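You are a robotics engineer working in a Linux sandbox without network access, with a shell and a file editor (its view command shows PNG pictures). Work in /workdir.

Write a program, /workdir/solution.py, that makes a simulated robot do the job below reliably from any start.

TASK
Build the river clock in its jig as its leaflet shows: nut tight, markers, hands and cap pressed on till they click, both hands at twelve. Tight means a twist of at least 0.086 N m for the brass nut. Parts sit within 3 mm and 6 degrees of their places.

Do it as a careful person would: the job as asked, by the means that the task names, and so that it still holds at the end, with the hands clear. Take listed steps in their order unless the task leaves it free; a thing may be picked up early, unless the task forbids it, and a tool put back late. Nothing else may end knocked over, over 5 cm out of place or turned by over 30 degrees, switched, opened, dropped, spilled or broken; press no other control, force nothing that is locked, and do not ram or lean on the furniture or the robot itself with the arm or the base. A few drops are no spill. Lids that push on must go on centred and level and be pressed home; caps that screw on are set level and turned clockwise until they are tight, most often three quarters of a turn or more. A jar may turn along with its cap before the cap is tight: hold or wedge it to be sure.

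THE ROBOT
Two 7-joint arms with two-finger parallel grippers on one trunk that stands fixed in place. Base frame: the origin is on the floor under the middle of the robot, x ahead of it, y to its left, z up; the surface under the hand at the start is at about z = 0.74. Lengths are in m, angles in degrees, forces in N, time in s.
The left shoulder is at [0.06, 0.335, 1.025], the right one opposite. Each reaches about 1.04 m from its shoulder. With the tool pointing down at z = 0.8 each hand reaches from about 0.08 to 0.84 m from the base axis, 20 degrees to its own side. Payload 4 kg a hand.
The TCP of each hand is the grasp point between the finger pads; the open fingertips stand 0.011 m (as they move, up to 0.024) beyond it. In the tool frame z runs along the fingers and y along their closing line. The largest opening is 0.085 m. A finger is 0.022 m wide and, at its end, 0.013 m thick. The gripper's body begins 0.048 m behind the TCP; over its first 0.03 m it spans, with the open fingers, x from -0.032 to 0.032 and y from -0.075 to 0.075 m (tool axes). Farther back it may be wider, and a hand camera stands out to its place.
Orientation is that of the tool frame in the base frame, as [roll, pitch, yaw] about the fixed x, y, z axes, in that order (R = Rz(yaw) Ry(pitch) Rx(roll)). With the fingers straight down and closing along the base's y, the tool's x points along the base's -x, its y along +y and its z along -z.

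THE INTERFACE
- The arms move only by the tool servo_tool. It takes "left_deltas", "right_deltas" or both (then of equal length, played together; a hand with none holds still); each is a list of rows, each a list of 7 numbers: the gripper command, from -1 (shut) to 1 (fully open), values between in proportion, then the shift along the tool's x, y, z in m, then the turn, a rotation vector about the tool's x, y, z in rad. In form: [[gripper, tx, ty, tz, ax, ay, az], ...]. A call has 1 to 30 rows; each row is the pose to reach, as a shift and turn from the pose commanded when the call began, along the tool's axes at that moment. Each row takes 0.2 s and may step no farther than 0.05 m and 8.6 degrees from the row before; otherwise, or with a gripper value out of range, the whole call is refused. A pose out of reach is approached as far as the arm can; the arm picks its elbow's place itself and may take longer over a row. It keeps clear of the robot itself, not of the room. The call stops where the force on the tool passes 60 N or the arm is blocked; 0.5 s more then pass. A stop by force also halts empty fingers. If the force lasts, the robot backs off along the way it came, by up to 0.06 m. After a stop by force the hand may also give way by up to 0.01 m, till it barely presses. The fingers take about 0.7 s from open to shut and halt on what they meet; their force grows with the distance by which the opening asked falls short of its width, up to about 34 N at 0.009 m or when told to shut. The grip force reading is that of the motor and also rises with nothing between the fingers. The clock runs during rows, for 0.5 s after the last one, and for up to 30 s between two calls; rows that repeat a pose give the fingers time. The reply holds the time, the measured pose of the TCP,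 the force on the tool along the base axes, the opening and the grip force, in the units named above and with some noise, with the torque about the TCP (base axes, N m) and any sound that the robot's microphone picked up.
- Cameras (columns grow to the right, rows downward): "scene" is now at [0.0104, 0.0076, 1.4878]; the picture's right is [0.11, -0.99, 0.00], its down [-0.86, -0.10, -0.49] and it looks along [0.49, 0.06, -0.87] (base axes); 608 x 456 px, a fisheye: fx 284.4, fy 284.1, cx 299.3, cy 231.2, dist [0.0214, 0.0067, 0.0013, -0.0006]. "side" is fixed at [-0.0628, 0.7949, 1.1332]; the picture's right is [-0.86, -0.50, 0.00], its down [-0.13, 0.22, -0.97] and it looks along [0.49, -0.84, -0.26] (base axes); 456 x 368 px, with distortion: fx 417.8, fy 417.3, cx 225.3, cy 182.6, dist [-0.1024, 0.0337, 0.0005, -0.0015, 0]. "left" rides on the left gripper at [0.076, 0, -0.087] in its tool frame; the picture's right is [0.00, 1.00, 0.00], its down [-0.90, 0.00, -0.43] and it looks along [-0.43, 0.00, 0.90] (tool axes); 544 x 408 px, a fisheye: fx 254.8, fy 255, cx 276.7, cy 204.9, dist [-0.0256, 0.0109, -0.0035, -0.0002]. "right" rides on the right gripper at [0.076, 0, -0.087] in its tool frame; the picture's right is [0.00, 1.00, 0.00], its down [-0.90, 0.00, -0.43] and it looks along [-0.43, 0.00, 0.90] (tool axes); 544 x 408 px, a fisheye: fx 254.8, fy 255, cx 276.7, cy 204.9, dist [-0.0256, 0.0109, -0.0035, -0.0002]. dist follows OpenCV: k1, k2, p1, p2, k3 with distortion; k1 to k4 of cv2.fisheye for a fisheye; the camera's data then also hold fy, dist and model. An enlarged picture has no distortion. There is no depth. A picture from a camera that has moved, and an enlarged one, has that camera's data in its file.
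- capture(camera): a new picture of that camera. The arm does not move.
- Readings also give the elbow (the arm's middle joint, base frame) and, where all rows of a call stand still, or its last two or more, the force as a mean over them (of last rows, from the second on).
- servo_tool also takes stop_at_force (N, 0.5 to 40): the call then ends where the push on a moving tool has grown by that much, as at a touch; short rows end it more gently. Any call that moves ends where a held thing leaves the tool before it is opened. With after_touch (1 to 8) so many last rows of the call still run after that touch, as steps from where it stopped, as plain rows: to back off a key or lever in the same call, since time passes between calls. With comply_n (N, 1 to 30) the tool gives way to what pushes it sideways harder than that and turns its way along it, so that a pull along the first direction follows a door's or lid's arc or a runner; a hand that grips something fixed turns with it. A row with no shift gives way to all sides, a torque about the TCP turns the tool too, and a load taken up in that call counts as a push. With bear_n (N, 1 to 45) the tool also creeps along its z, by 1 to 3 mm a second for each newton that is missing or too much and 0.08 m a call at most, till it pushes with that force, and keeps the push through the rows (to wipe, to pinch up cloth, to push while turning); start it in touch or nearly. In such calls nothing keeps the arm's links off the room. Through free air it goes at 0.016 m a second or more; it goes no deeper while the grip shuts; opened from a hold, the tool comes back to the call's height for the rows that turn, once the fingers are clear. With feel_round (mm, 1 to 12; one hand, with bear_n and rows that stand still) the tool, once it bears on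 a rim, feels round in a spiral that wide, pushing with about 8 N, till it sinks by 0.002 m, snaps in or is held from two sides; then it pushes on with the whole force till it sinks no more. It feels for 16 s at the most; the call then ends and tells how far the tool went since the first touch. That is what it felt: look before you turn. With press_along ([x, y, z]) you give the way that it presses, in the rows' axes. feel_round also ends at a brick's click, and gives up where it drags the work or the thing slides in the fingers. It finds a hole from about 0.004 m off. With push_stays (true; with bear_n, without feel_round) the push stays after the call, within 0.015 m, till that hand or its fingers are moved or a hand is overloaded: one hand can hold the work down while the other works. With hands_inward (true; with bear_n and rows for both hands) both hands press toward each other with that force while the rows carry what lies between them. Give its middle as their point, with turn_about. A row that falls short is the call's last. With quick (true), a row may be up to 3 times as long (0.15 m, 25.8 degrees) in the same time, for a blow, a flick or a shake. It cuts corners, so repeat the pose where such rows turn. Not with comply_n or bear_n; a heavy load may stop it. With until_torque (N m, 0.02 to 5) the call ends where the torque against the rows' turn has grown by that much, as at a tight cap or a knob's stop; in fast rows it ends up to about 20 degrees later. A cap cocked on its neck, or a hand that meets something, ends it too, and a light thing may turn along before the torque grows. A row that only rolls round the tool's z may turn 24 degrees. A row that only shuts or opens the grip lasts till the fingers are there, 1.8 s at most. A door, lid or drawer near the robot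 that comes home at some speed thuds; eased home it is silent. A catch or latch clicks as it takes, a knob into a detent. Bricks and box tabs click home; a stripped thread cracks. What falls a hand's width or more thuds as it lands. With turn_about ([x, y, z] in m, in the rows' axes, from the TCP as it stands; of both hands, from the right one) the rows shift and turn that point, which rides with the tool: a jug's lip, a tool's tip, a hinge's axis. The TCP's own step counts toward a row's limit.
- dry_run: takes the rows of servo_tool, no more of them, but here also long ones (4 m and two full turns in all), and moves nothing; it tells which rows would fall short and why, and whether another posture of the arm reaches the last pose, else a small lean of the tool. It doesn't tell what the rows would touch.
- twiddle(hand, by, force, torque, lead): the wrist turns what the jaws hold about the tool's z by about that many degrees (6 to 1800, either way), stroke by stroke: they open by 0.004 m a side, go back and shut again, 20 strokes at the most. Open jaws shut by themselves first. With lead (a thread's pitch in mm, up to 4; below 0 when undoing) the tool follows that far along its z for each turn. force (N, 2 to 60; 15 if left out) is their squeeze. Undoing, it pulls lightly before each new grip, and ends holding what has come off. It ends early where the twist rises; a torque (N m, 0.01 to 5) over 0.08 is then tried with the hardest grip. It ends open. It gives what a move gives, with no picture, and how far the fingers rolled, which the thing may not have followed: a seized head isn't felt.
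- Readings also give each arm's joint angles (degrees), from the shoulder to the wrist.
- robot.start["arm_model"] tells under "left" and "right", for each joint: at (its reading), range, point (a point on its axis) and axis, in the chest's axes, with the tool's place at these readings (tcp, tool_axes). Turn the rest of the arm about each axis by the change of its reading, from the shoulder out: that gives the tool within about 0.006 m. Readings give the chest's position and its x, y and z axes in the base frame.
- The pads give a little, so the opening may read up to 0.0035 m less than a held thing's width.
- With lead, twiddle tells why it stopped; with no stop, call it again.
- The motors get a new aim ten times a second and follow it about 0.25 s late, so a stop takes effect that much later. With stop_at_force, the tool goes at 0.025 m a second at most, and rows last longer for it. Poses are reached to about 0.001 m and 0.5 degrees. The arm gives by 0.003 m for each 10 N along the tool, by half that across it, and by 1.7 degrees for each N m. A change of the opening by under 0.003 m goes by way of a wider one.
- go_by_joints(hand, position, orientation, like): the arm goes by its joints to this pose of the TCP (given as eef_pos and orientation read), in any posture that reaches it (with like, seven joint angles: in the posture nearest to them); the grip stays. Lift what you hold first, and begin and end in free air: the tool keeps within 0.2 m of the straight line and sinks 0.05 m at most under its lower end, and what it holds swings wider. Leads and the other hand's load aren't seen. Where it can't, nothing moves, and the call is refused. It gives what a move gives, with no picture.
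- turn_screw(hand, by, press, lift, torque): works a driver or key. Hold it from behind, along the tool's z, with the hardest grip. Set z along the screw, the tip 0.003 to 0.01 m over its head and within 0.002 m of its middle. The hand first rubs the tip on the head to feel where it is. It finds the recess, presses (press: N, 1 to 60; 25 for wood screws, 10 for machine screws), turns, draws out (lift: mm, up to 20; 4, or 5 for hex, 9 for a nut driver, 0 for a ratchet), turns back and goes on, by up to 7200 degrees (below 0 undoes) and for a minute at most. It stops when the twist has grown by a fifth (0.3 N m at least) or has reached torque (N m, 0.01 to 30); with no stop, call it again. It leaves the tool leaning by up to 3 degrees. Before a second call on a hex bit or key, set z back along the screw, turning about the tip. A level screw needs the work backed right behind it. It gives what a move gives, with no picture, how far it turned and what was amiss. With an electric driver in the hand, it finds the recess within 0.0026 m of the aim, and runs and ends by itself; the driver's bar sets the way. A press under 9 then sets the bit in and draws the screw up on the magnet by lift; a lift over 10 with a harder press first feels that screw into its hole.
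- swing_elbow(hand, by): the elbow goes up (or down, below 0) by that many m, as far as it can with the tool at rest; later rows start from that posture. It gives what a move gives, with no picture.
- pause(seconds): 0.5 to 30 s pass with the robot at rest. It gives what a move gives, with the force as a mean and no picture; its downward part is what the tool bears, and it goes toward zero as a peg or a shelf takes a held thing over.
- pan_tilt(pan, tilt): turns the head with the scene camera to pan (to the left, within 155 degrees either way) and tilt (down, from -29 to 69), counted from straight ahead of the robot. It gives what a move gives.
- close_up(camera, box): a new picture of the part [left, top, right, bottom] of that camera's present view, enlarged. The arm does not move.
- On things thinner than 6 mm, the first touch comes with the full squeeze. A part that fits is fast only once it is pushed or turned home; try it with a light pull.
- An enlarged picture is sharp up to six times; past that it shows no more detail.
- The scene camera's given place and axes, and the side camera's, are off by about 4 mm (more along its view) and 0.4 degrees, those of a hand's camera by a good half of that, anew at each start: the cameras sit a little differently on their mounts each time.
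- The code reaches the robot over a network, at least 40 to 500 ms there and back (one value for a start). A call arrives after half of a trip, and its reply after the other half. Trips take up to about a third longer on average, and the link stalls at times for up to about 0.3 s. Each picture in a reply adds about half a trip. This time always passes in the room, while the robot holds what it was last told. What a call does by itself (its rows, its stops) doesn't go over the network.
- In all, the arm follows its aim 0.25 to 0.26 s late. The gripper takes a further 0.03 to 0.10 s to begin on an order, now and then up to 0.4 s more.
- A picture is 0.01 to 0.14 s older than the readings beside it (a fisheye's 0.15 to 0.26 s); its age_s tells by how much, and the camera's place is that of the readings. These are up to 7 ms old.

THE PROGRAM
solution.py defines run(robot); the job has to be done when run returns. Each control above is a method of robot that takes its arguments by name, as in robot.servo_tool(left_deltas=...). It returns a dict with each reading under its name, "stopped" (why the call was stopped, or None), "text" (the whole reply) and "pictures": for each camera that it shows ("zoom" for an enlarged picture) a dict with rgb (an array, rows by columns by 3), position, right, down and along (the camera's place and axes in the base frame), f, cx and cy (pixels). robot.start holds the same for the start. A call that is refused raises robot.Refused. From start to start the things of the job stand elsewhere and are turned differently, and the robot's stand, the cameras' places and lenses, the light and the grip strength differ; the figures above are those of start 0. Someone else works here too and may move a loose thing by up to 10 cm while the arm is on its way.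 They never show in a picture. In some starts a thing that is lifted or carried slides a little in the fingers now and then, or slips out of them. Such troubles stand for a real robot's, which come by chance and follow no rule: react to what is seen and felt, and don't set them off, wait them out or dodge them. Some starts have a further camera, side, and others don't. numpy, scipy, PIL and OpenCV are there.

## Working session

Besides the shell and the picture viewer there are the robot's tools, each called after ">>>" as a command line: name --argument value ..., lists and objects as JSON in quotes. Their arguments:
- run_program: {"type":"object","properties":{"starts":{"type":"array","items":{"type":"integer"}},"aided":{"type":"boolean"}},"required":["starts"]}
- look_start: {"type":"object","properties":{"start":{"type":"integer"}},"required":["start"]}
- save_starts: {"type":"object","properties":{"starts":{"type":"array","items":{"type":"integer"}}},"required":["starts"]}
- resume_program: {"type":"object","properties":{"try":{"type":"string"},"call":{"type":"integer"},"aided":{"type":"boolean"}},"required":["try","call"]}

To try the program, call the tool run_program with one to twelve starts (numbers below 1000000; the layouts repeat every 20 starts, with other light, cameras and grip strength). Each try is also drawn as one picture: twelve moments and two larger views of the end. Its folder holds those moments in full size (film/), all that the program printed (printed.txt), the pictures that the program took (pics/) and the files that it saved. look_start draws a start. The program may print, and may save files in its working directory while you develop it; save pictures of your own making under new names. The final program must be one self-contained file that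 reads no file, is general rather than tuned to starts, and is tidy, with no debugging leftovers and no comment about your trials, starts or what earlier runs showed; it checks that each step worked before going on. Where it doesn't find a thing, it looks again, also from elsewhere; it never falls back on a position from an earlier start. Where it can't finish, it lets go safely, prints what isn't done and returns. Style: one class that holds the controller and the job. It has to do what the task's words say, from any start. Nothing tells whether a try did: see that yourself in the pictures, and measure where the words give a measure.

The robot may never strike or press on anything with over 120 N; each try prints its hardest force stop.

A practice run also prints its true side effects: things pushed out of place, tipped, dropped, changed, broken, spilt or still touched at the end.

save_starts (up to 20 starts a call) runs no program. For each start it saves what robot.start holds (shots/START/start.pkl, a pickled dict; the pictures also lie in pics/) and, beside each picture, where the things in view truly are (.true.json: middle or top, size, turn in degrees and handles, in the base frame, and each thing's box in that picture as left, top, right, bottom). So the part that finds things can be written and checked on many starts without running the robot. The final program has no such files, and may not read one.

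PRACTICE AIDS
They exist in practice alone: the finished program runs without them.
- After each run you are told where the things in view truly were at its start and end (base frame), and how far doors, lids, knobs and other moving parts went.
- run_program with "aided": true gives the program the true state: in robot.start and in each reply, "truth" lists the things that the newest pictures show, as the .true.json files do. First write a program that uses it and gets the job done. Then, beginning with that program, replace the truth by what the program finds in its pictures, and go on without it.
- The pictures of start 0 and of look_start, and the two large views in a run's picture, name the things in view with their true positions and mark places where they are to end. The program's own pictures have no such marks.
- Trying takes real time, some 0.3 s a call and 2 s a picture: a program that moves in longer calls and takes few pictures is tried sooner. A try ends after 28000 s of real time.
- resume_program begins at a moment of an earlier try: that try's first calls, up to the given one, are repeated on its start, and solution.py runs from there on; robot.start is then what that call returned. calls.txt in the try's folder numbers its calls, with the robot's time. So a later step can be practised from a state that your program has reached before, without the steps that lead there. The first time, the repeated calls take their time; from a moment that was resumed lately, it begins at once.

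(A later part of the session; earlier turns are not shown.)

```bash
cd /workdir; sed -n 520,1000p dev/clock.py
```

```text
            in_front = [ends[int(axes[2, 2] > 0)]] if part.stem and abs(axes[2, 2]) > 0.7 else []
            ways, strength = edge_ways(mask + silhouette(in_front, axes, size, step))
            length, area = strength * step / MM, 0.2 * mask * (step / MM) ** 2
            template = np.dstack([ways * length, area]).astype("f4")
            agreement = signal.fftconvolve(patch.layers, template[::-1, ::-1], "valid", (0, 1))
            maps.append(agreement.sum(2) - 0.15 * length.sum())
            edges.append(agreement[..., :2].sum(2) / length.sum())
            hues.append(agreement[..., 2] / area.sum())
        slack = int(MM / step)
        rows = sum(ndimage.maximum_filter1d(one.max(1), 2 * slack + 1) for one in maps)
        near = np.abs(np.arange(len(rows)) - rows.argmax())[:, None] <= slack
        spots, slopes, score = [], [], 0
        for view, patch, one, edge, hue in zip(views, patches, maps, edges, hues):
            peak = np.unravel_index(np.where(near, one, -np.inf).argmax(), one.shape)
            score += (edge[peak] + 0.2 * min(0, hue[peak])) / 2
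            spot = patch.points[tuple(np.add(peak, len(mask) // 2))]
            spots.append(through(view.origin, spot, guess[2]))
            slopes.append((view.origin - spot) / (view.origin - spot)[2])
        gap, closing = spots[0] - spots[1], slopes[0] - slopes[1]
        middle = np.mean(spots, 0) - (gap @ closing) / (closing @ closing) * np.mean(slopes, 0)
        return SimpleNamespace(evidence=rows.max(), score=score, yaw=yaw, tilt=tilt, roll=roll,
                               middle=middle, origin=middle - turn.apply(part.middle),
                               up=turn.apply(UP))

    pieces, commons = solids(part), [palette(view.rgb[::3, ::3]) for view in views]
    ends = (arc(0.77 * part.radius, part.top)[:, 0] - part.middle, pieces[-1])
    size = np.linalg.norm(np.concatenate(pieces), axis=1).max() + 3 * MM
    yaws = range(0, 360, 10 if part.blade.size else 15)
    turns = [(yaw, tilt, 0) for tilt in part.tilts for yaw in yaws
             if tilt % 180 or part.blade.size or not yaw]
    turns += [(yaw, 0, 90) for yaw in yaws if part.blade.size]
    for step, span in ((0.8 * MM, 0.022), (0.4 * MM, 4 * MM), (0.3 * MM, 3 * MM)):
        down = unit(np.cross(*(guess - view.origin for view in views)))
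        patches = [features(view, common) for view, common in zip(views, commons)]
        found = max((match(*turn) for turn in turns), key=lambda one: one.evidence + one.up[2])
        guess = found.middle
        if span < 0.01:
            turns = list(itertools.product(found.yaw + np.arange(-8, 9, 4),
                                           found.tilt + np.arange(-12, 13, 6),
                                           {found.roll, -found.roll}))
    if part is CAP and abs(found.up[2]) > 0.8:
        hollow = np.mean([socket_depth(view, guess + 3 * MM * UP) for view in views]) > 0.3
        return match(found.yaw, 170 * hollow, 0)
    return found


def top_view(views, z):
    """The views joined to a picture of the bench at one height, 1 mm a pixel, and its points."""
    x, y = np.meshgrid(np.arange(0.27, 0.78, MM), np.arange(-0.46, 0.54, MM), indexing="ij")
    points = np.stack([x, y, np.full_like(x, z)], -1)
    picture, nearest = np.zeros(points.shape, "f4"), np.ones(x.shape)
    for view in views:
        pixels = project(view, points)
        middle = (np.array(view.rgb.shape[1::-1]) - 1) / 2
        off_middle = np.abs(pixels / middle - 1).max(-1)
        better = off_middle < nearest
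        picture[better] = cv2.remap(view.rgb, pixels, None, cv2.INTER_LINEAR)[better]
        nearest[better] = off_middle[better]
    return picture + 1, points


def blobs(mask, picture, points, least, most):
    """The patches of a mask with an area (square mm) between two bounds, the largest first."""
    labels, _ = ndimage.label(ndimage.binary_opening(mask, np.ones((4, 4))))
    found = []
    for number, box in enumerate(ndimage.find_objects(labels), 1):
        inside = labels[box] == number
        if least <= inside.sum() <= most:
            spots = points[box][inside]
            middle, sides, angle = cv2.minAreaRect((spots[:, :2] / MM).astype("f4"))
            found.append(SimpleNamespace(
                area=len(spots), centre=at(np.array(middle) * MM, spots[0, 2]),
                length=max(sides) + 1, width=min(sides) + 1,
                yaw=wrap(angle + 90 * (sides[1] > sides[0]), 180),
                colour=picture[box][inside].mean(0)))
    return sorted(found, key=lambda blob: -blob.area)


def best_view(views, point):
    """The view that has a point nearest to its middle."""
    return min(views, key=lambda view: np.abs(
        project(view, point) / view.rgb.shape[1::-1] - 0.5).max())


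def spot_jig(views):
    """The jig's rough pose, from its two red pins; None if it isn't seen."""
    picture, points = top_view(views, RISER)
    red, green, blue = np.moveaxis(picture, -1, 0)
    pins = blobs((red > 2.2 * green) & (red > 2.2 * blue), picture, points, 30, 900)
    for a, b in itertools.combinations(pins[:6], 2):
        if 0.04 < apart(a.centre, b.centre) < 0.065:
            yaw = wrap(bearing(a.centre - b.centre) + 90, 180)
            guess = at((a.centre + b.centre) / 2 + 84 * MM * toward(yaw), BENCH)
            pose, score = fit(best_view(views, guess), jig_outline(), [*guess, yaw],
                              [0.015, 0.015, 0, 15], 3 * MM)
            if score > 0.6 * FOUND:
                return pose
    return None


def spot_leaflet(views):
    """The leaflet that stands behind the jig, as a list with one obstacle if it is that near."""
    picture, points = top_view(views, BENCH)
    least = picture.min(-1)
    paper = (least > 1.6 * np.median(least)) & (points[..., 0] > 0.63)
    paper = ndimage.binary_opening(paper, np.ones((3, 35)))
    foot = points[paper.argmax(0), np.arange(paper.shape[1]), :2][paper.any(0)]
    if len(foot) < 60:
        return []
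    way = cv2.fitLine(foot.astype("f4"), cv2.DIST_L1, 0, 1e-5, 1e-4).ravel()
    ends = (foot[[0, -1]] - way[2:]) @ way[:2]
    yaw = wrap(bearing(way) + 90, 180)
    middle = at(way[2:] + ends.mean() * way[:2], BENCH) + 0.1 * toward(yaw)
    return [block(middle, BENCH + 0.25, half=(0.1, np.ptp(ends) / 2 + 0.01), yaw=yaw)]


def black_patches(views, tint=0):
    """Patches as large and as black as the movement's case; in a shadow it takes on a tint."""
    picture, points = top_view(views, BENCH + CASE_HEIGHT / 2)
    soft = cv2.blur(picture, (3, 3))
    most = soft.max(-1)
    usual = np.median(most[most > 2])
    dark = (most < 0.6 * usual) & (most < 1.5 * soft.min(-1) + tint * usual) & (most > 2)
    return blobs(dark & ~tray_green(soft), picture, points, 1200, 7000)


def spot_movement(views, perches):
    """The movement's rough pose, from its black case; None if it isn't seen.

    perches: middle and radius of the places above the bench on which it may stand
    """
    best, least = None, 1.2 * FOUND
    for blob in black_patches(views):
        view, guess = best_view(views, blob.centre), at(blob.centre, BENCH)
        for perch, radius in perches:
            place = through(view.origin, blob.centre, perch[2] + CASE_HEIGHT / 2)
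            if apart(place, perch) < radius:
                guess = at(place, perch[2])
        pose, score = fit_solid(view, case_outline, [*guess, blob.yaw], [0.015, 0.015, 0, 45],
                                3 * MM)
        if score > least:
            best, least = pose, score
    return best


def fit_dial(view, guess, span):
    """The pose of the dial's face near a point, whichever way it is turned, and its score."""
    rim, _ = fit(view, arc(DIAL_RADIUS, 0), [*guess, 0], [span, span, 0, 0], 3 * MM)
    return fit(view, dial_outline(), rim, [4 * MM, 4 * MM, 0, 180], 2 * MM)


def spot_dial(views):
    """The rough pose of the dial's face, from its blue river; None if it isn't seen."""
    for ground in (RISER, BENCH):
        picture, points = top_view(views, ground + DIAL_THICKNESS)
        river = picture[..., 2] > 1.25 * picture[..., 0] + 10
        for blob in blobs(river, picture, points, 1500, 15000):
            pose, score = fit_dial(best_view(views, blob.centre), blob.centre, 0.04)
            if score > 0.8 * FOUND:
                return pose
    return None


def tray_green(picture):
    """Which pixels have the green of the trays, in warm light or in cold."""
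    red, green, blue = np.moveaxis(picture, -1, 0)
    return (green > 1.06 * red) & (green > blue) & (green ** 2.0 > 1.22 * red * blue)


def spot_trays(views):
    """The markers' holder and the wider parts board, as obstacles."""
    trays = []
    for top in (HOLDER, BOARD):
        (foot, points), (face, _) = top_view(views, BENCH), top_view(views, top)
        green = np.all([ndimage.binary_fill_holes(tray_green(one)) for one in (foot, face)], 0)
        trays += [block(tray.centre, top, half=np.array([tray.length, tray.width]) * MM / 2,
                        yaw=tray.yaw) for tray in blobs(green, foot, points, 8000, 70000)
                  if (tray.width < 110) == (top == HOLDER)]
    return trays


def unlikeness(part, blob, shade, sizes=3):
    """How unlike a part a patch of a top view is; shade is the colour of the trays there."""
    red, _, blue = np.log(blob.colour / shade)
    looks = [blob.length, blob.width, red, red - blue]
    return np.linalg.norm((looks - part.looks) / [sizes, sizes, 0.3, 0.3])


def spot_changes(view, earlier, known):
    """Patches that a view shows and an earlier one from there didn't, other than known parts."""
    (picture, points), (before, _) = top_view([view], TRAY), top_view([earlier], TRAY)
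    now, then = (cv2.GaussianBlur(np.log(one + 12), (0, 0), 1) for one in (picture, before))
    near = np.ones((3, 3), "u1")
    change = np.maximum(now - cv2.dilate(then, near), cv2.erode(then, near) - now).max(-1)
    mask = (change > 0.12) & ~tray_green(picture) & (picture[..., 1] > 1) & (before[..., 1] > 1)
    mask[mask] = ~covered(view, points[mask], known)
    return blobs(ndimage.binary_closing(mask, near), picture, points, 40, 2500)


def tray_shade(views):
    picture, _ = top_view(views, TRAY)
    return np.median(np.r_[picture[tray_green(picture)], [(70, 100, 80)]], 0)


def spot_parts(views, parts):
    """Pairs of a part and its rough pose, for those of the parts that lie on the green trays.

    The yaw of a round part is the one to grip it with.
    """
    picture, points = top_view(views, TRAY + 4 * MM)
    tray = tray_green(picture)
    found = blobs(ndimage.binary_fill_holes(tray) & ~tray, picture, points, 60, 1500)
    if not found or not parts:
        return []
    shade = tray_shade(views)
    unlike = np.minimum(4, [[unlikeness(part, blob, shade) for blob in found] for part in parts])
    pairs = []
    for row, column in zip(*linear_sum_assignment(unlike ** 2)):
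        part, blob = parts[row], found[column]
        if unlike[row, column] < 4:
            yaw = blob.yaw if part.blade.size else 90 if part.stem else 120
            pairs.append((part, np.r_[at(blob.centre - part.middle[0] * toward(yaw), TRAY), yaw]))
    return pairs


class ClockBuilder:
    """The controller of both arms, and the job."""

    def __init__(self, robot):
        self.robot = robot
        self.state = dict(robot.start)
        self.lens = dict(robot.start["pictures"])
        self.aim = {hand: self.pose(hand) for hand in PARKING}
        self.gap = {hand: FULL_OPENING for hand in PARKING}
        self.shut, self.taken_from = {hand: 0 for hand in PARKING}, {}
        self.width = {hand: 0 for hand in PARKING}
        self.camera_shift = {camera: np.zeros(3) for camera in ("left", "right", "scene")}
        self.jig = self.axis = self.twelve = self.clasp = self.vacated = None
        self.views, self.reference, self.trays = [], [], []
        self.loose = [RUBBER, STEEL, NUT, *[BRASS] * 4, *[MAPLE] * 8, HOUR, MINUTE, CAP]
        self.stock, self.mounted = [], []
        self.colours = {id(part): np.zeros((48, 48, 48)) for part in self.loose}
        self.begin_step()

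    def begin_step(self):
        self.clicks = self.failures = self.examined = 0
        self.home = self.laid = self.in_hand = self.middle_in_hand = None
        self.lifted, self.misses = False, []

    # --- Readings and moves ----------------------------------------------------------------------

    def call(self, control, **arguments):
        reply = getattr(self.robot, control)(**arguments)
        self.state.update(reply)
        self.clicks += any(row.startswith("heard") and ("snap" in row or "click" in row)
                           for row in reply["text"].splitlines())
        return reply

    def pose(self, hand):
        turn = Rotation.from_euler("xyz", self.state[f"{hand}_orientation"], degrees=True)
        return np.array(self.state[f"{hand}_eef_pos"]), turn

    def height(self, hand):
        return self.state[f"{hand}_eef_pos"][2]

    def is_shut_on_something(self, hand):
        return self.gap[hand] == self.shut[hand] < self.state[f"{hand}_opening"] - 2 * MM

    def holds(self, hand):
        """Whether the fingers still hold what they took."""
        return (self.is_shut_on_something(hand)
                and abs(self.state[f"{hand}_opening"] - self.width[hand]) < 2.5 * MM)

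    def check_hold(self, hand):
        if not self.holds(hand):
            raise RuntimeError("it slipped out of the fingers")

    def rows(self, hand, poses):
        grip = float(np.clip(2 * self.gap[hand] / FULL_OPENING - 1, -1, 1))
        origin, back = self.aim[hand][0], self.aim[hand][1].inv()
        return {f"{hand}_deltas": [
            [grip, *back.apply(place - origin).tolist(), *(back * turn).as_rotvec().tolist()]
            for place, turn in poses]}

    def follow(self, hand, poses, **options):
        """Lead the tool through poses; False if it was stopped, which only touch may do."""
        for first in range(0, len(poses), 24):
            leg = poses[first:first + 24]
            reply = self.call("servo_tool", **self.rows(hand, leg), **options)
            self.aim[hand] = leg[-1]
            if reply["stopped"] or "out of reach" in reply["text"]:
                self.aim[hand] = self.pose(hand)
                if not (options and reply["stopped"]):
                    raise RuntimeError(f"the {hand} arm: {reply['stopped'] or 'out of reach'}")
                return False
        return True

    def anchor(self, hand, place=None, like=None):
        """Tell the arm its pose in full; after a touch it is only roughly known what it aims at."""
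        place, turn = self.aim[hand][0] if place is None else place, self.aim[hand][1]
        self.call("go_by_joints", hand=hand, position=place.tolist(),
                  orientation=turn.as_euler("xyz", degrees=True).tolist(),
                  like=like or list(self.state[f"{hand}_joint angles"]))
        self.aim[hand] = (place, turn)

    def move(self, hand, place, turn=None, step=0.04, **options):
        end = (np.array(place), self.aim[hand][1] if turn is None else turn)
        return self.follow(hand, line(hand, [self.aim[hand], end], step), **options)

    def shift(self, hand, by, step=0.04, **options):
        return self.move(hand, self.aim[hand][0] + by, step=step, **options)

    def grip(self, hand, gap):
        """Set the fingers to a gap; 0 shuts them with their whole force."""
        self.gap[hand] = gap
        try:
            self.follow(hand, [self.aim[hand]])
        except RuntimeError:  # The robot halts when a thing jumps between the fingers.
            self.follow(hand, [self.aim[hand]] * 3)

    def settle(self, hand, place, turn=None, via=(), step=0.04, **options):
        """Come down on a place ever more slowly, which is how the arm stands most exactly."""
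        turn = self.aim[hand][1] if turn is None else turn
        corners = [self.aim[hand], *via]
        over = np.clip(corners[-1][0][2] - place[2], 0, 22 * MM)
        corners.append((place + over * UP, turn))
        last = [(place + share * over * UP, turn) for share in (0.65, 0.4, 0.2, 0.08, 0)]
        return self.follow(hand, line(hand, corners, step) + last, **options)

    def travel(self, hand, place, turn, gap=None):
        """Go up, across over everything on the bench and down to a place."""
        self.rise(hand, CRUISE)
        self.lean(hand, 0)
        if gap is not None:
            self.gap[hand] = gap
        over = at(place, max(CRUISE, place[2] + 22 * MM))
        if abs(lean_of(turn)) > 5:
            self.move(hand, over, tool(yaw_of(turn)))
            self.lean(hand, lean_of(turn))
        self.settle(hand, place, turn, [(over, turn)])

    def lean(self, hand, lean):
        """Bring the tool to a lean bit by bit, and keep the elbow from swinging out meanwhile."""
        place, turn = self.aim[hand]
        for now in np.linspace(lean_of(turn), lean, int((abs(lean - lean_of(turn)) + 23) / 14))[1:]:
            self.move(hand, place, tool(yaw_of(turn), now))
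            for _ in range(3):
                if self.state[f"{hand}_elbow"][1] < ELBOW_BOUND:
                    shoulder, *others = self.state[f"{hand}_joint angles"]
                    self.anchor(hand, like=[shoulder + 40, *others])

    def rise(self, hand, z):
        """Go straight up to a height, gently at first."""
        place, turn = self.aim[hand]
        if place[2] < z - 5 * MM:
            clear = (at(place, min(z, place[2] + 15 * MM)), turn)
            self.follow(hand, line(hand, [(place, turn), clear], 5.1 * MM)
                        + line(hand, [clear, (at(place, z), turn)], 0.025))
            self.anchor(hand)

    def bring(self, hand, place, turn, low):
        """Carry a thing low over the bench, so it can't fall far, then up beside the jig and on."""
        start = self.aim[hand][0]
        far = [point for point in np.linspace(at(start, low), at(place, low), 40)
               if apart(point, self.jig) > JIG_BERTH and start[2] < low < place[2]]
        self.rise(hand, low if far else place[2])
        via = [(far[-1], turn), (at(far[-1], place[2]), turn)] if far else []
        self.settle(hand, place, turn, via, step=0.02)

    def park(self, hand):
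        place, turn = np.array(PARKING[hand]), tool(INWARD[hand])
        if np.linalg.norm(self.aim[hand][0] - place) > 0.02:
            self.rise(hand, CRUISE)
            self.lean(hand, 0)
            self.move(hand, place, turn)
            if self.state[f"{hand}_joint angles"][0] > 35:
                self.anchor(hand, like=ELBOW_UP)

    def probe(self, hand, depth, force, step=2.5 * MM):
        """Go down by a depth, but no farther than a touch of that force; whether it touched."""
        return not self.shift(hand, -depth * UP, step, stop_at_force=force)

    def bear(self, hand, force, **options):
        """Let the tool sink until it bears on something with a force."""
        place, turn = self.aim[hand]
        way = {"press_along": turn.inv().apply(-UP).tolist()} if abs(lean_of(turn)) > 3 else {}
        if not self.follow(hand, [self.aim[hand]] * 15, bear_n=force, **way, **options) or options:
            place = self.pose(hand)[0]
        self.anchor(hand, at(place, self.height(hand)))

    def descend(self, place, turn):
        """Set the right TCP on a place, at just the right height; False if it met something."""
        for again in range(5):
            if again:
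                self.anchor("right", place + 3 * MM * UP)
            if not self.settle("right", place, turn, stop_at_force=4):
                return False
            if np.linalg.norm((self.pose("right")[0] - place) * [0.4, 0.4, 1]) < 0.8 * MM:
                break
        return True

    def lower(self, hand, place, entry, force=3):
        """Bring the TCP down to within entry of a place, feeling for the way where held up."""
        clicks, start = self.clicks, self.aim[hand][0]
        self.move(hand, at(place, start[2] - 8 * MM), step=3 * MM)
        tries, options = 3, {}
        while self.height(hand) > place[2] + entry and self.clicks == clicks:
            before = self.height(hand)
            self.bear(hand, force, **options)
            self.check_hold(hand)
            held_up = before - self.height(hand) < 2 * MM
            tries -= held_up
            if tries < 0:
                raise RuntimeError("it didn't go down to its seat")
            if held_up and options:
                self.anchor(hand, at(place, self.height(hand) + 2 * MM))
            options = {"feel_round": 3} if held_up else {}

    def take(self, hand, width=None, shut=0):
        """Shut the fingers, fully or to a gap, on a thing, or on a thing of that width."""
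        gap, self.shut[hand] = self.gap[hand], shut
        self.grip(hand, shut)
        self.taken_from[hand] = (self.pose(hand), gap)
        self.width[hand] = width or self.state[f"{hand}_opening"]
        if not self.holds(hand):
            self.grip(hand, gap)
            raise RuntimeError("the fingers missed it")

    def unhand(self):
        """Open fingers that have lost their part and have shut on something else, like the shaft."""
        for hand in PARKING:
            if self.is_shut_on_something(hand) and not self.holds(hand):
                self.grip(hand, self.state[f"{hand}_opening"] + 8 * MM)

    def put_back(self, hand):
        """Set what the hand holds down where it was taken from, and let go."""
        if self.holds(hand):
            (place, turn), gap = self.taken_from[hand]
            self.travel(hand, place + 0.025 * UP, turn)
            self.probe(hand, 0.027, 4)
            self.grip(hand, gap)

    # --- Looking ---------------------------------------------------------------------------------

    def look(self, camera, point, half):
        """A close-up of what lies within half of a point."""
        lens = self.lens[camera]
        if camera == "scene":
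            origin = lens["position"]
            axes = np.array([lens["right"], lens["down"], lens["along"]]).T
        else:
            tcp, turn = self.pose(camera)
            origin, axes = tcp + turn.apply(CAMERA_PLACE), (turn * CAMERA_TURN).as_matrix()
        ray = (point - origin) @ axes
        aside = np.hypot(*ray[:2]) + 1e-9
        middle = [lens["cx"], lens["cy"]] + lens["f"] * np.arctan2(aside, ray[2]) * ray[:2] / aside
        reach = max(30, lens["f"] * half / np.linalg.norm(ray))
        size = np.array(lens["rgb"].shape[1::-1])
        box = np.r_[np.clip(middle - reach, 0, size - 20), np.clip(middle + reach, 20, size)]
        zoom = self.call("close_up", camera=camera, box=box.astype(int).tolist())["pictures"]["zoom"]
        view = SimpleNamespace(
            rgb=zoom["rgb"], f=zoom["f"], centre=np.array([zoom["cx"], zoom["cy"]]),
            axes=np.array([zoom["right"], zoom["down"], zoom["along"]]).T)
        if camera == "scene":
            view.origin = zoom["position"] + self.camera_shift[camera]
        else:
            view.origin = (origin + zoom["position"]) / 2 + turn.apply(self.camera_shift[camera])
            view.tcp = view.origin - turn.apply(CAMERA_PLACE + self.camera_shift[camera])
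            view.in_tool = turn.inv().as_matrix() @ view.axes
        return view

    def look_from(self, hand, eye, yaw, point, half, gap=None):
        """A close-up of a point from the hand's camera, which is brought to eye."""
        self.travel(hand, eye - tool(yaw).apply(CAMERA_PLACE), tool(yaw), gap)
        return self.look(hand, point, half)

    def look_down(self, hand, point, over, half, gap=None):
        return self.look_from(hand, point + over * UP, INWARD[hand], point, half, gap)

    def calibrate(self, hand):
        """Learn from the sight of its own fingers how the hand's camera sits on its mount."""
```

```bash
cd /workdir; sed -n 1000,1450p dev/clock.py
```

```text
        """Learn from the sight of its own fingers how the hand's camera sits on its mount."""
        shifts = []
        for gap in (0.06, 0.03):
            self.grip(hand, gap)
            tcp, turn = self.pose(hand)
            view = self.look(hand, tcp + turn.apply(0.02 * UP), gap / 2 + 0.02)
            view.origin, view.axes = CAMERA_PLACE, view.in_tool
            pose, score = fit(view, finger_outline(self.state[f"{hand}_opening"]), [0, 0, 0, 0],
                              [8 * MM, 8 * MM, 8 * MM, 0], MM)
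            if score > FOUND:
                shifts.append(-pose[:3])
        if not shifts:
            raise RuntimeError(f"the {hand} camera doesn't show its fingers")
        self.camera_shift[hand] = np.mean(shifts, 0)

    def head_views(self):
        for hand in PARKING:
            self.park(hand)
        self.views = [self.look("scene", np.array([0.48, y, TRAY]), 0.22)
                      for y in (0.34, 0.07, -0.2)]
        return self.views

    def surveys(self, hand):
        """Views of the bench: the last ones, new ones from the head, then some from the hand."""
        yield self.views
        yield self.head_views()
        side = np.sign(PARKING[hand][1])
        yield [self.look_down(hand, np.array([x, 0.05 + side * y, TRAY]), 0.38, 0.2)
               for x, y in ((0.4, 0.25), (0.57, 0.25), (0.57, 0.03), (0.4, 0.03))]

    def rounds(self):
        """Views that can be repeated: the head's, then what the dial hides from the head."""
        self.gap["right"] = 0.03
        yield self.head_views()
        for offset in ((0.06, -0.24, 0.33), (0.15, 0, 0.33)):
            eye = self.jig[:3] + offset
            yield [self.look_from("right", eye, 0, at(eye - [0.06, 0, 0], TRAY), 0.22)]

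    # --- The jig and the movement ----------------------------------------------------------------

    def prepare(self):
        """Bring the arms clear of the room and of the head's view, and find the jig."""
        for hand, place in PARKING.items():
            self.call("go_by_joints", hand=hand, position=list(place),
                      orientation=[180, 0, INWARD[hand]], like=ELBOW_UP)
            self.aim[hand] = self.pose(hand)
        self.call("pan_tilt", pan=6, tilt=58)
        self.lens["scene"] = self.call("capture", camera="scene")["pictures"]["scene"]
        for views in self.surveys("left"):
            rough = spot_jig(views) if views else None
            if rough is None:
                continue
            self.look_down("left", at(rough, POCKET), 0.217, 0.12)
            self.calibrate("left")
            view = self.look("left", at(rough, POCKET), 0.12)
            self.jig, score = fit(view, jig_outline(), rough, [0.025, 0.025, 0, 5], 3 * MM)
            if score > 0.6 * FOUND:
                if views is self.views:
                    self.camera_shift["scene"] += (self.jig - rough)[:3]
                    for view in views:
                        view.origin = view.origin + (self.jig - rough)[:3]
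                return
        raise RuntimeError("it isn't to be seen")

    def movement_grip(self, movement, dial):
        """The yaw, width and fingertip height of a grip that has room round the movement."""
        def room(yaw):
            ends = [movement[:3] + reach * toward(yaw + 90) for reach in np.linspace(-.06, .06, 7)]
            return min(min(apart(end, dial) - DIAL_RADIUS - 0.02,
                           outside(yawed(-self.jig[3]).apply(end - self.jig[:3]),
                                   (-0.1, -0.085), (0.08, 0.085))) for end in ends)

        for yaw in wrap(movement[3], 90) + np.array([-90, 0]):
            if room(yaw) > 0 or movement[2] > BENCH + MM:
                return yaw, CASE_WIDTH, movement[2] + CASE_HEIGHT / 2
        return wrap(bearing(movement - dial) + 90, 180) - 90, BUSH_WIDTH, BENCH + 22 * MM

    def fetch_movement(self):
        """Lift the movement; return where it stood, or a place clear of the dial, or None."""
        for views in self.surveys("left"):
            dial = spot_dial(views)
            if dial is None:
                continue
            movement = spot_movement(views, [(dial, DIAL_RADIUS - 0.02),
                                             (at(self.jig, POCKET + 3 * MM), 0.03)])
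            if movement is None:
                continue
            self.views = []
            yaw, width, z = self.movement_grip(movement, dial)
            self.travel("left", movement[:3] + 0.1 * UP, tool(yaw), width + 0.019)
            view = self.look("left", movement[:3] + CASE_HEIGHT * UP, 0.06)
            movement, score = fit_solid(view, case_outline, movement, [0.012, 0.012, 0, 9], 2 * MM)
            if score < 1.2 * FOUND:
                continue
            if width == CASE_WIDTH:
                yaw += wrap(movement[3] - yaw, 90)
            if not self.settle("left", at(movement, z + fingertip(width)), tool(yaw),
                               [(movement[:3] + 0.09 * UP, tool(yaw))], stop_at_force=8):
                raise RuntimeError("the fingers met something on their way down")
            self.take("left", width)
            self.shift("left", 0.022 * UP, step=5 * MM)
            overhang = DIAL_RADIUS + 0.05 - apart(movement, dial)
            if overhang > 0 and movement[2] < BENCH + MM:
                away = overhang * toward(bearing(movement - dial))
                (place, turn), gap = self.taken_from["left"]
                self.taken_from["left"] = ((place + away, turn), gap)
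                self.shift("left", away, step=0.01)
                movement[:3] += away
            return movement
        return None

    def tilt_movement_back(self):
        """Take a movement that lies on its side, and set it down so that it comes to its back."""
        for blob in black_patches(self.head_views(), 0.12):
            if self.vacated is None or outside(blob.centre, (0.3, -0.1), (0.7, 0.45)):
                continue
            guess = at(blob.centre, BENCH + CASE_WIDTH / 2)
            view = self.look_down("left", guess, 0.25, 0.09, CASE_WIDTH + 0.019)
            pose, score = max((fit(view, toppled_outline(tilt), [*guess, 0], [0.03, 0.03, 0, 180],
                                   3 * MM) for tilt in (90, 118)), key=lambda pair: pair[1])
            if score > 1.2 * FOUND:
                place = pose[:3] + fingertip(CASE_WIDTH) * UP
                self.travel("left", place + 0.05 * UP, tool(pose[3]))
                if not self.settle("left", place, stop_at_force=8):
                    raise RuntimeError("the fingers met something on their way down")
                self.take("left")
                self.travel("left", self.vacated + 0.07 * UP, tool(INWARD["left"], 40))
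                self.probe("left", 0.04, 4)
                self.grip("left", CASE_WIDTH + 0.019)
                return True
        return False

    def set_movement(self):
        """Put the movement into its pocket. Only a grip taken on the bench is surely level."""
        self.put_back("left")
        taken = self.fetch_movement()
        if taken is None:
            toppled = self.tilt_movement_back()
            self.views = []
            raise RuntimeError("it had fallen over" if toppled else "it isn't to be seen")
        (place, turn), gap = self.taken_from["left"]
        drop = place[2] - taken[2]
        if taken[2] > BENCH + MM and self.vacated is not None:
            self.taken_from["left"] = ((self.vacated + (drop - 3 * MM) * UP, turn), gap)
            raise RuntimeError("it has to be gripped anew on the bench")
        self.vacated = taken[:3]
        over = at(self.jig, POSTS + 0.02 + drop)
        self.bring("left", over, yawed(wrap(self.jig[3] - taken[3], 90)) * turn, over[2])
        self.settle("left", at(self.jig, POCKET + 0.018 + drop))
        self.lower("left", at(self.jig, POCKET + drop), 2.5 * MM, 6)
        self.grip("left", gap - 7 * MM)
        self.park("left")

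    def check_movement(self):
        self.look_down("right", at(self.jig, POCKET), 0.217, 0.12)
        self.calibrate("right")
        view = self.look("right", at(self.jig, POCKET + CASE_HEIGHT), 0.05)
        movement, score = fit_solid(view, case_outline, [*at(self.jig, POCKET), self.jig[3]],
                                    [8 * MM, 8 * MM, 0, 10], 2 * MM)
        if score < FOUND or apart(movement, self.jig) > 4.5 * MM:
            raise RuntimeError("it isn't in the pocket")
        self.axis = movement[:3]
        self.reference = [next(self.rounds())]

    # --- The dial --------------------------------------------------------------------------------

    def clasp_side(self, dial):
        """Where the right hand is to bear on the rim, as an angle from twelve o'clock.

        Both hands must keep off the flat and the jig's posts, and within the arms' reach.
        """
        def cost(side):
            fingers = yawed(-self.jig[3]).apply(
                dial[:3] + 0.115 * toward(dial[3] + side) - self.jig[:3])
            room = apart(np.abs(fingers), (49.5 * MM, 49.5 * MM))
            return abs(side + dial[3] + 105) + abs(side + 90) / 2 + 3000 * max(0, 0.06 - room)

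        return min(range(-130, -49, 5), key=cost)

    def clasp_pose(self, hand, clasp):
        """The pose of a tool whose open fingers lean against the dial's rim.

        clasp: x and y of the dial, height of the fingertips, bearing of the right hand and
        distance of the fingertips from the middle
        """
        side = clasp[3] + 180 * (hand == "left")
        turn = tool(side + 180) * Rotation.from_euler("y", CLASP_LEAN, degrees=True)
        tips = clasp[:3] + clasp[4] * toward(side)
        return tips - turn.apply([11 * MM, 0, fingertip(CLASP_GAP)]), turn

    def carry(self, clasps):
        """Lead both hands through clasps."""
        for first in range(0, len(clasps), 30):
            leg = clasps[first:first + 30]
            paths = {hand: [self.clasp_pose(hand, clasp) for clasp in leg] for hand in PARKING}
            reply = self.call("servo_tool", **self.rows("left", paths["left"]),
                              **self.rows("right", paths["right"]))
            if reply["stopped"] or "out of reach" in reply["text"]:
                self.aim = {hand: self.pose(hand) for hand in PARKING}
                raise RuntimeError(f"both arms: {reply['stopped'] or 'out of reach'}")
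            self.aim = {hand: paths[hand][-1] for hand in PARKING}
            self.clasp = leg[-1]

    def carry_by(self, step, x=0, y=0, z=0, yaw=0, reach=0):
        """Move both hands as one and let them come to rest."""
        change = np.array([x, y, z, yaw, reach])
        count = int(np.linalg.norm(change * [1, 1, 1, 0.002, 1]) / step) + 1
        shares = [*np.arange(1, count + 1) / count, 1, 1]
        self.carry([self.clasp + share * change for share in shares])

    def squeeze(self):
        """Bring the hands together until they press on the rim with the right force."""
        for _ in range(8):
            push = np.subtract(self.state["right_ft_force"], self.state["left_ft_force"]) / 2
            missing = CLASP_FORCE - push @ toward(self.clasp[3])
            if abs(missing) < 2.5:
                return
            self.carry_by(1.5 * MM, reach=-np.clip(missing * 0.6 * MM, -3 * MM, 4 * MM))
        raise RuntimeError("the hands don't get hold of it")

    def unclasp(self):
        """Part the hands and lift them. The robot halts once it notices that the dial is gone."""
        for _ in range(3):
            with suppress(RuntimeError):
                self.carry_by(1.5 * MM, reach=DIAL_RADIUS + 8 * MM - self.clasp[4])
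                break
        self.carry_by(8 * MM, z=CRUISE - self.clasp[2])
        self.clasp = None

    def fetch_dial(self):
        """Clasp the dial between both hands; return its pose."""
        for views in self.surveys("left"):
            dial = spot_dial(views)
            if dial is None:
                continue
            self.park("right")
            view = self.look_down("left", dial[:3], 0.217, 0.115, CLASP_GAP)
            dial, score = fit_dial(view, dial[:3], 0.015)
            if score < FOUND:
                continue
            dial[3] = wrap(dial[3])
            self.clasp = np.array([*at(dial, CRUISE), dial[3] + self.clasp_side(dial),
                                   DIAL_RADIUS + 6 * MM])
            for hand in PARKING:
                self.gap[hand] = CLASP_GAP
                self.rise(hand, CRUISE)
                self.settle(hand, *self.clasp_pose(hand, self.clasp))
            tips = max(dial[2] - DIAL_THICKNESS - 6 * MM, BENCH + 11 * MM)
            self.carry_by(0.02, z=dial[2] + 0.02 - CRUISE)
            if apart(self.see_dial(dial, 0.015), dial) > 4.5 * MM:
                raise RuntimeError("it has been moved")
            self.carry_by(5 * MM, z=tips - self.clasp[2])
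            self.carry_by(2 * MM, reach=-0.012)
            self.squeeze()
            return dial
        raise RuntimeError("it isn't to be seen")

    def carry_dial(self, dial, goal):
        """Lift the dial higher than the shaft and carry it over a goal; return its pose."""
        over = np.array([*at(goal, SHAFT_TIP + 0.015 + DIAL_THICKNESS), goal[3]])
        x, y, z, yaw = over - dial
        self.carry_by(4 * MM, z=z)
        self.squeeze()
        self.carry_by(0.01, x, y, yaw=yaw)
        return self.see_dial(over, 0.015)

    def see_dial(self, guess, span):
        """The pose of the dial between the hands."""
        view = self.look("right", guess[:3], 0.13)
        dial, _ = fit(view, dial_outline(), guess, [span, span, 0.012, 6], 3 * MM)
        dial, score = fit(view, dial_outline(), dial, [2 * MM, 2 * MM, 4 * MM, 2], MM)
        if score < 0.5 * FOUND:
            raise RuntimeError("it isn't seen between the hands")
        return dial

    def align_dial(self, dial):
        """Carry the dial over the shaft and turn it like the jig; return its pose."""
        dial = self.carry_dial(dial, [*self.axis, self.jig[3]])
        for _ in range(4):
            x, y, _ = self.axis - dial[:3]
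            yaw = self.jig[3] - dial[3]
            if np.hypot(x, y) < MM and abs(yaw) < 0.7:
                break
            self.carry_by(2 * MM, x, y, yaw=yaw)
            dial = self.see_dial(dial + [x, y, 0, yaw], 4 * MM)
        return dial

    def sway_down(self, depth, width, twist):
        """Lower the dial while it sways through its place from all sides and turns to and fro."""
        rows = np.arange(1, 31 if width else 13)
        swing = np.sin(rows * np.pi / 3)
        self.carry([self.clasp + [*at(width * out * toward(6 * row), -depth * row / len(rows)),
                                  twist * out, 0] for row, out in zip(rows, swing)])

    def lower_dial(self, dial):
        """Bring the dial down, clear of the pins; return its pose and whether it found the thread."""
        step = THREAD_TOP + DIAL_THICKNESS
        self.carry_by(2 * MM, z=step + 5 * MM - dial[2])
        dial[2], held_up, threaded = step + 5 * MM, False, False
        while dial[2] > FACE + 3 * MM and dial[2] - self.clasp[2] < DIAL_THICKNESS + 0.02:
            depth = min(0.011, dial[2] - FACE + 2 * MM)
            self.sway_down(depth, 3 * MM * (held_up or not threaded), threaded)
            before, dial = dial[2], dial - [0, 0, depth, 0]
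            with suppress(RuntimeError):
                dial = self.see_dial(dial + [0, 0, depth / 2, 0], 3 * MM)
            held_up = before - dial[2] < depth / 2
            if not threaded and dial[2] < step - 3 * MM:
                self.carry_by(MM, *PIN_ROOM * toward(self.jig[3])[:2])
                threaded = True
        return dial, threaded

    def set_dial(self):
        try:
            home = self.fetch_dial()
            dial, threaded = self.lower_dial(self.align_dial(home))
            if not threaded:
                dial = self.carry_dial(dial, home)
                self.carry_by(3 * MM, z=max(home[2] - dial[2], BENCH + 0.012 - self.clasp[2]))
                raise RuntimeError("it didn't go down to its seat")
        finally:
            if self.clasp is not None:
                self.unclasp()
        self.park("left")

    def nudge_dial(self):
        """Press the dial's flat side down and away from the pins, on which it may have caught."""
        way = toward(self.jig[3])
        self.travel("right", at(self.axis, FACE + 0.025 + fingertip(0)) - 0.042 * way, tool(90), 0)
        self.probe("right", 0.027, 3)
        place, turn = self.aim["right"]
        self.follow("right", [(place + row * 0.2 * MM * way, turn) for row in range(20)], bear_n=8)
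        self.anchor("right", self.pose("right")[0])

    def check_dial(self, marked=False):
        if self.failures and self.twelve is None:
            self.nudge_dial()
        view = self.look_down("right", at(self.axis, FACE), 0.217, 0.115, 0.03)
        dial, score = fit(view, dial_outline(marked), [*at(self.axis, FACE), self.jig[3]],
                          [6 * MM, 6 * MM, 4 * MM, 10], 2 * MM)
        if (score < FOUND or apart(dial, self.axis) > 4 * MM or abs(dial[2] - FACE) > 3 * MM
                or abs(dial[3] - self.jig[3]) > 5.5):
            raise RuntimeError("the dial doesn't sit right in the jig")
        if self.twelve is None:
            self.reference = list(self.rounds())
        self.axis, self.twelve = at((self.axis + dial[:3]) / 2, FACE), dial[3]

    # --- Fetching a small part -------------------------------------------------------------------

    def guesses(self, part):
        """Rough poses of a part on its tray, from ever newer looks at the bench."""
        for number, views in enumerate(self.surveys("right")):
            if number == 0 and self.failures:
                continue
            if number or not self.stock:
                self.stock, self.trays = spot_parts(views, self.loose), spot_trays(views)
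            for index, (kind, pose) in enumerate(self.stock):
                if kind is part:
                    del self.stock[index]
                    self.home = pose[:3]
                    yield pose
                    break

    def see(self, part, guess, span, turn):
        """The pose of an upright small part near a guess, its score and the view."""
        guess = np.array(guess)
        view = self.look("right", guess[:3] + part.middle[0] * toward(guess[3]),
                         0.04 + part.middle[0] / 2)
        return *fit_solid(view, partial(part_outline, part), guess,
                          [span, span, 0, turn if part.blade.size else 0], 1.5 * MM), view

    def pinch(self, width):
        """Take a thin thing that lies flat, with a light grip and the tips pressed on the ground."""
        self.bear("right", 8)
        self.shift("right", -3.5 * MM * UP)
        self.take("right", width, shut=width - 7 * MM)

    def grasp(self, part, guess, play=0.011):
        """Grip an upright part near a guess; False if it isn't there."""
        width = 2 * part.radius
        self.travel("right", guess[:3] + 0.055 * UP, tool(guess[3]), width + play)
        pose, score, view = self.see(part, guess, 0.01, 12)
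        face = project(view, placed(arc(0.75 * part.radius, part.wall), pose[None])[:, :, 0])
        face = cv2.remap(view.rgb, face, None, cv2.INTER_LINEAR)
        if score < FOUND or tray_green(face).mean() > 0.6:
            return False
        self.colours[id(part)] += part_palette(view, part, pose)
        place = pose[:3] + (part.bite + fingertip(width)) * UP
        if self.descend(place, tool(pose[3])):
            self.take("right", width)
        elif self.height("right") > place[2] - min(part.bite, 0) + 2.5 * MM:
            raise RuntimeError("the fingers met something on their way down")
        elif part.thin:
            turn = tool(pose[3], PINCH_LEAN)
            corner = turn.apply([-7 * MM, 0, fingertip(width)])
            self.anchor("right", place + 0.012 * UP)
            self.settle("right", pose[:3] + 4 * MM * UP - corner, turn)
            self.pinch(width)
        else:
            self.take("right", width)
        self.note_held(pose[:3], pose[:3] + yawed(pose[3]).apply(part.middle))
        self.misses = []
        return True

    def note_held(self, origin, middle):
        tcp, turn = self.pose("right")
        self.in_hand, self.middle_in_hand = turn.inv().apply([origin - tcp, middle - tcp]) * [1, 0, 1]
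        self.lifted, self.laid = True, None

    def obtain(self, part, target):
        """Get a part into the fingers; False if it turns out to be on its target already."""
        if self.clicks:
            return False
        if not self.lifted and (self.failures < 2 or self.failures % 3 == 0):
            if any(self.grasp(part, guess) for guess in self.guesses(part)):
                return True
        return self.retrieve(part, target)

    # --- A small part that has gone astray -------------------------------------------------------

    def obstacles(self):
        """What stands on the bench by now."""
        def on_jig(x, y):
            return self.jig[:3] + yawed(self.jig[3]).apply([x, y, 0]) * MM

        blocks = [block(on_jig(-9.5, 0), TRAY, half=(90 * MM, 85 * MM), yaw=self.jig[3]),
                  block(self.jig, POCKET + 5 * MM, half=(38 * MM, 38 * MM), yaw=self.jig[3]),
                  block(self.jig, RUBBER.seat, half=(28 * MM, 28 * MM), yaw=self.jig[3]),
                  block(self.axis, SHAFT_TIP, BUSH_WIDTH / 2, bottom=RUBBER.seat), *self.trays]
        blocks += [block(on_jig(x, y), POSTS, 7 * MM) for x in (-49.5, 49.5) for y in (-49.5, 49.5)]
        blocks += [block(on_jig(-84, y), POSTS + 11 * MM, 5 * MM) for y in (-26, 26)]
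        blocks += [part_block(part, pose) for part, pose in self.stock + self.mounted]
        if self.twelve is not None:
            blocks.append(block(self.axis, FACE, DIAL_RADIUS, bottom=FACE - DIAL_THICKNESS))
        return blocks

    def ground(self, point):
        """The height of what lies under a point."""
        return max([BENCH] + [one.top for one in self.obstacles()
                              if beside(one, point) < 0 and one.top < point[2] + 3 * MM])

    def follow_trays(self, part):
        """Take stock anew, less a part that is astray, if the head sees that a tray has moved."""
        before, self.trays = self.trays, spot_trays(self.views)
        if len(before) != len(self.trays) or any(
                apart(old.centre, new.centre) > 6 * MM for old, new in zip(before, self.trays)):
            self.stock = spot_parts(self.views, without(self.loose, part))

    def sightings(self, part, seat):
        """Rough places where the middle of a part may have come to lie, the likeliest first."""
        if self.laid is not None:
            yield self.laid
```

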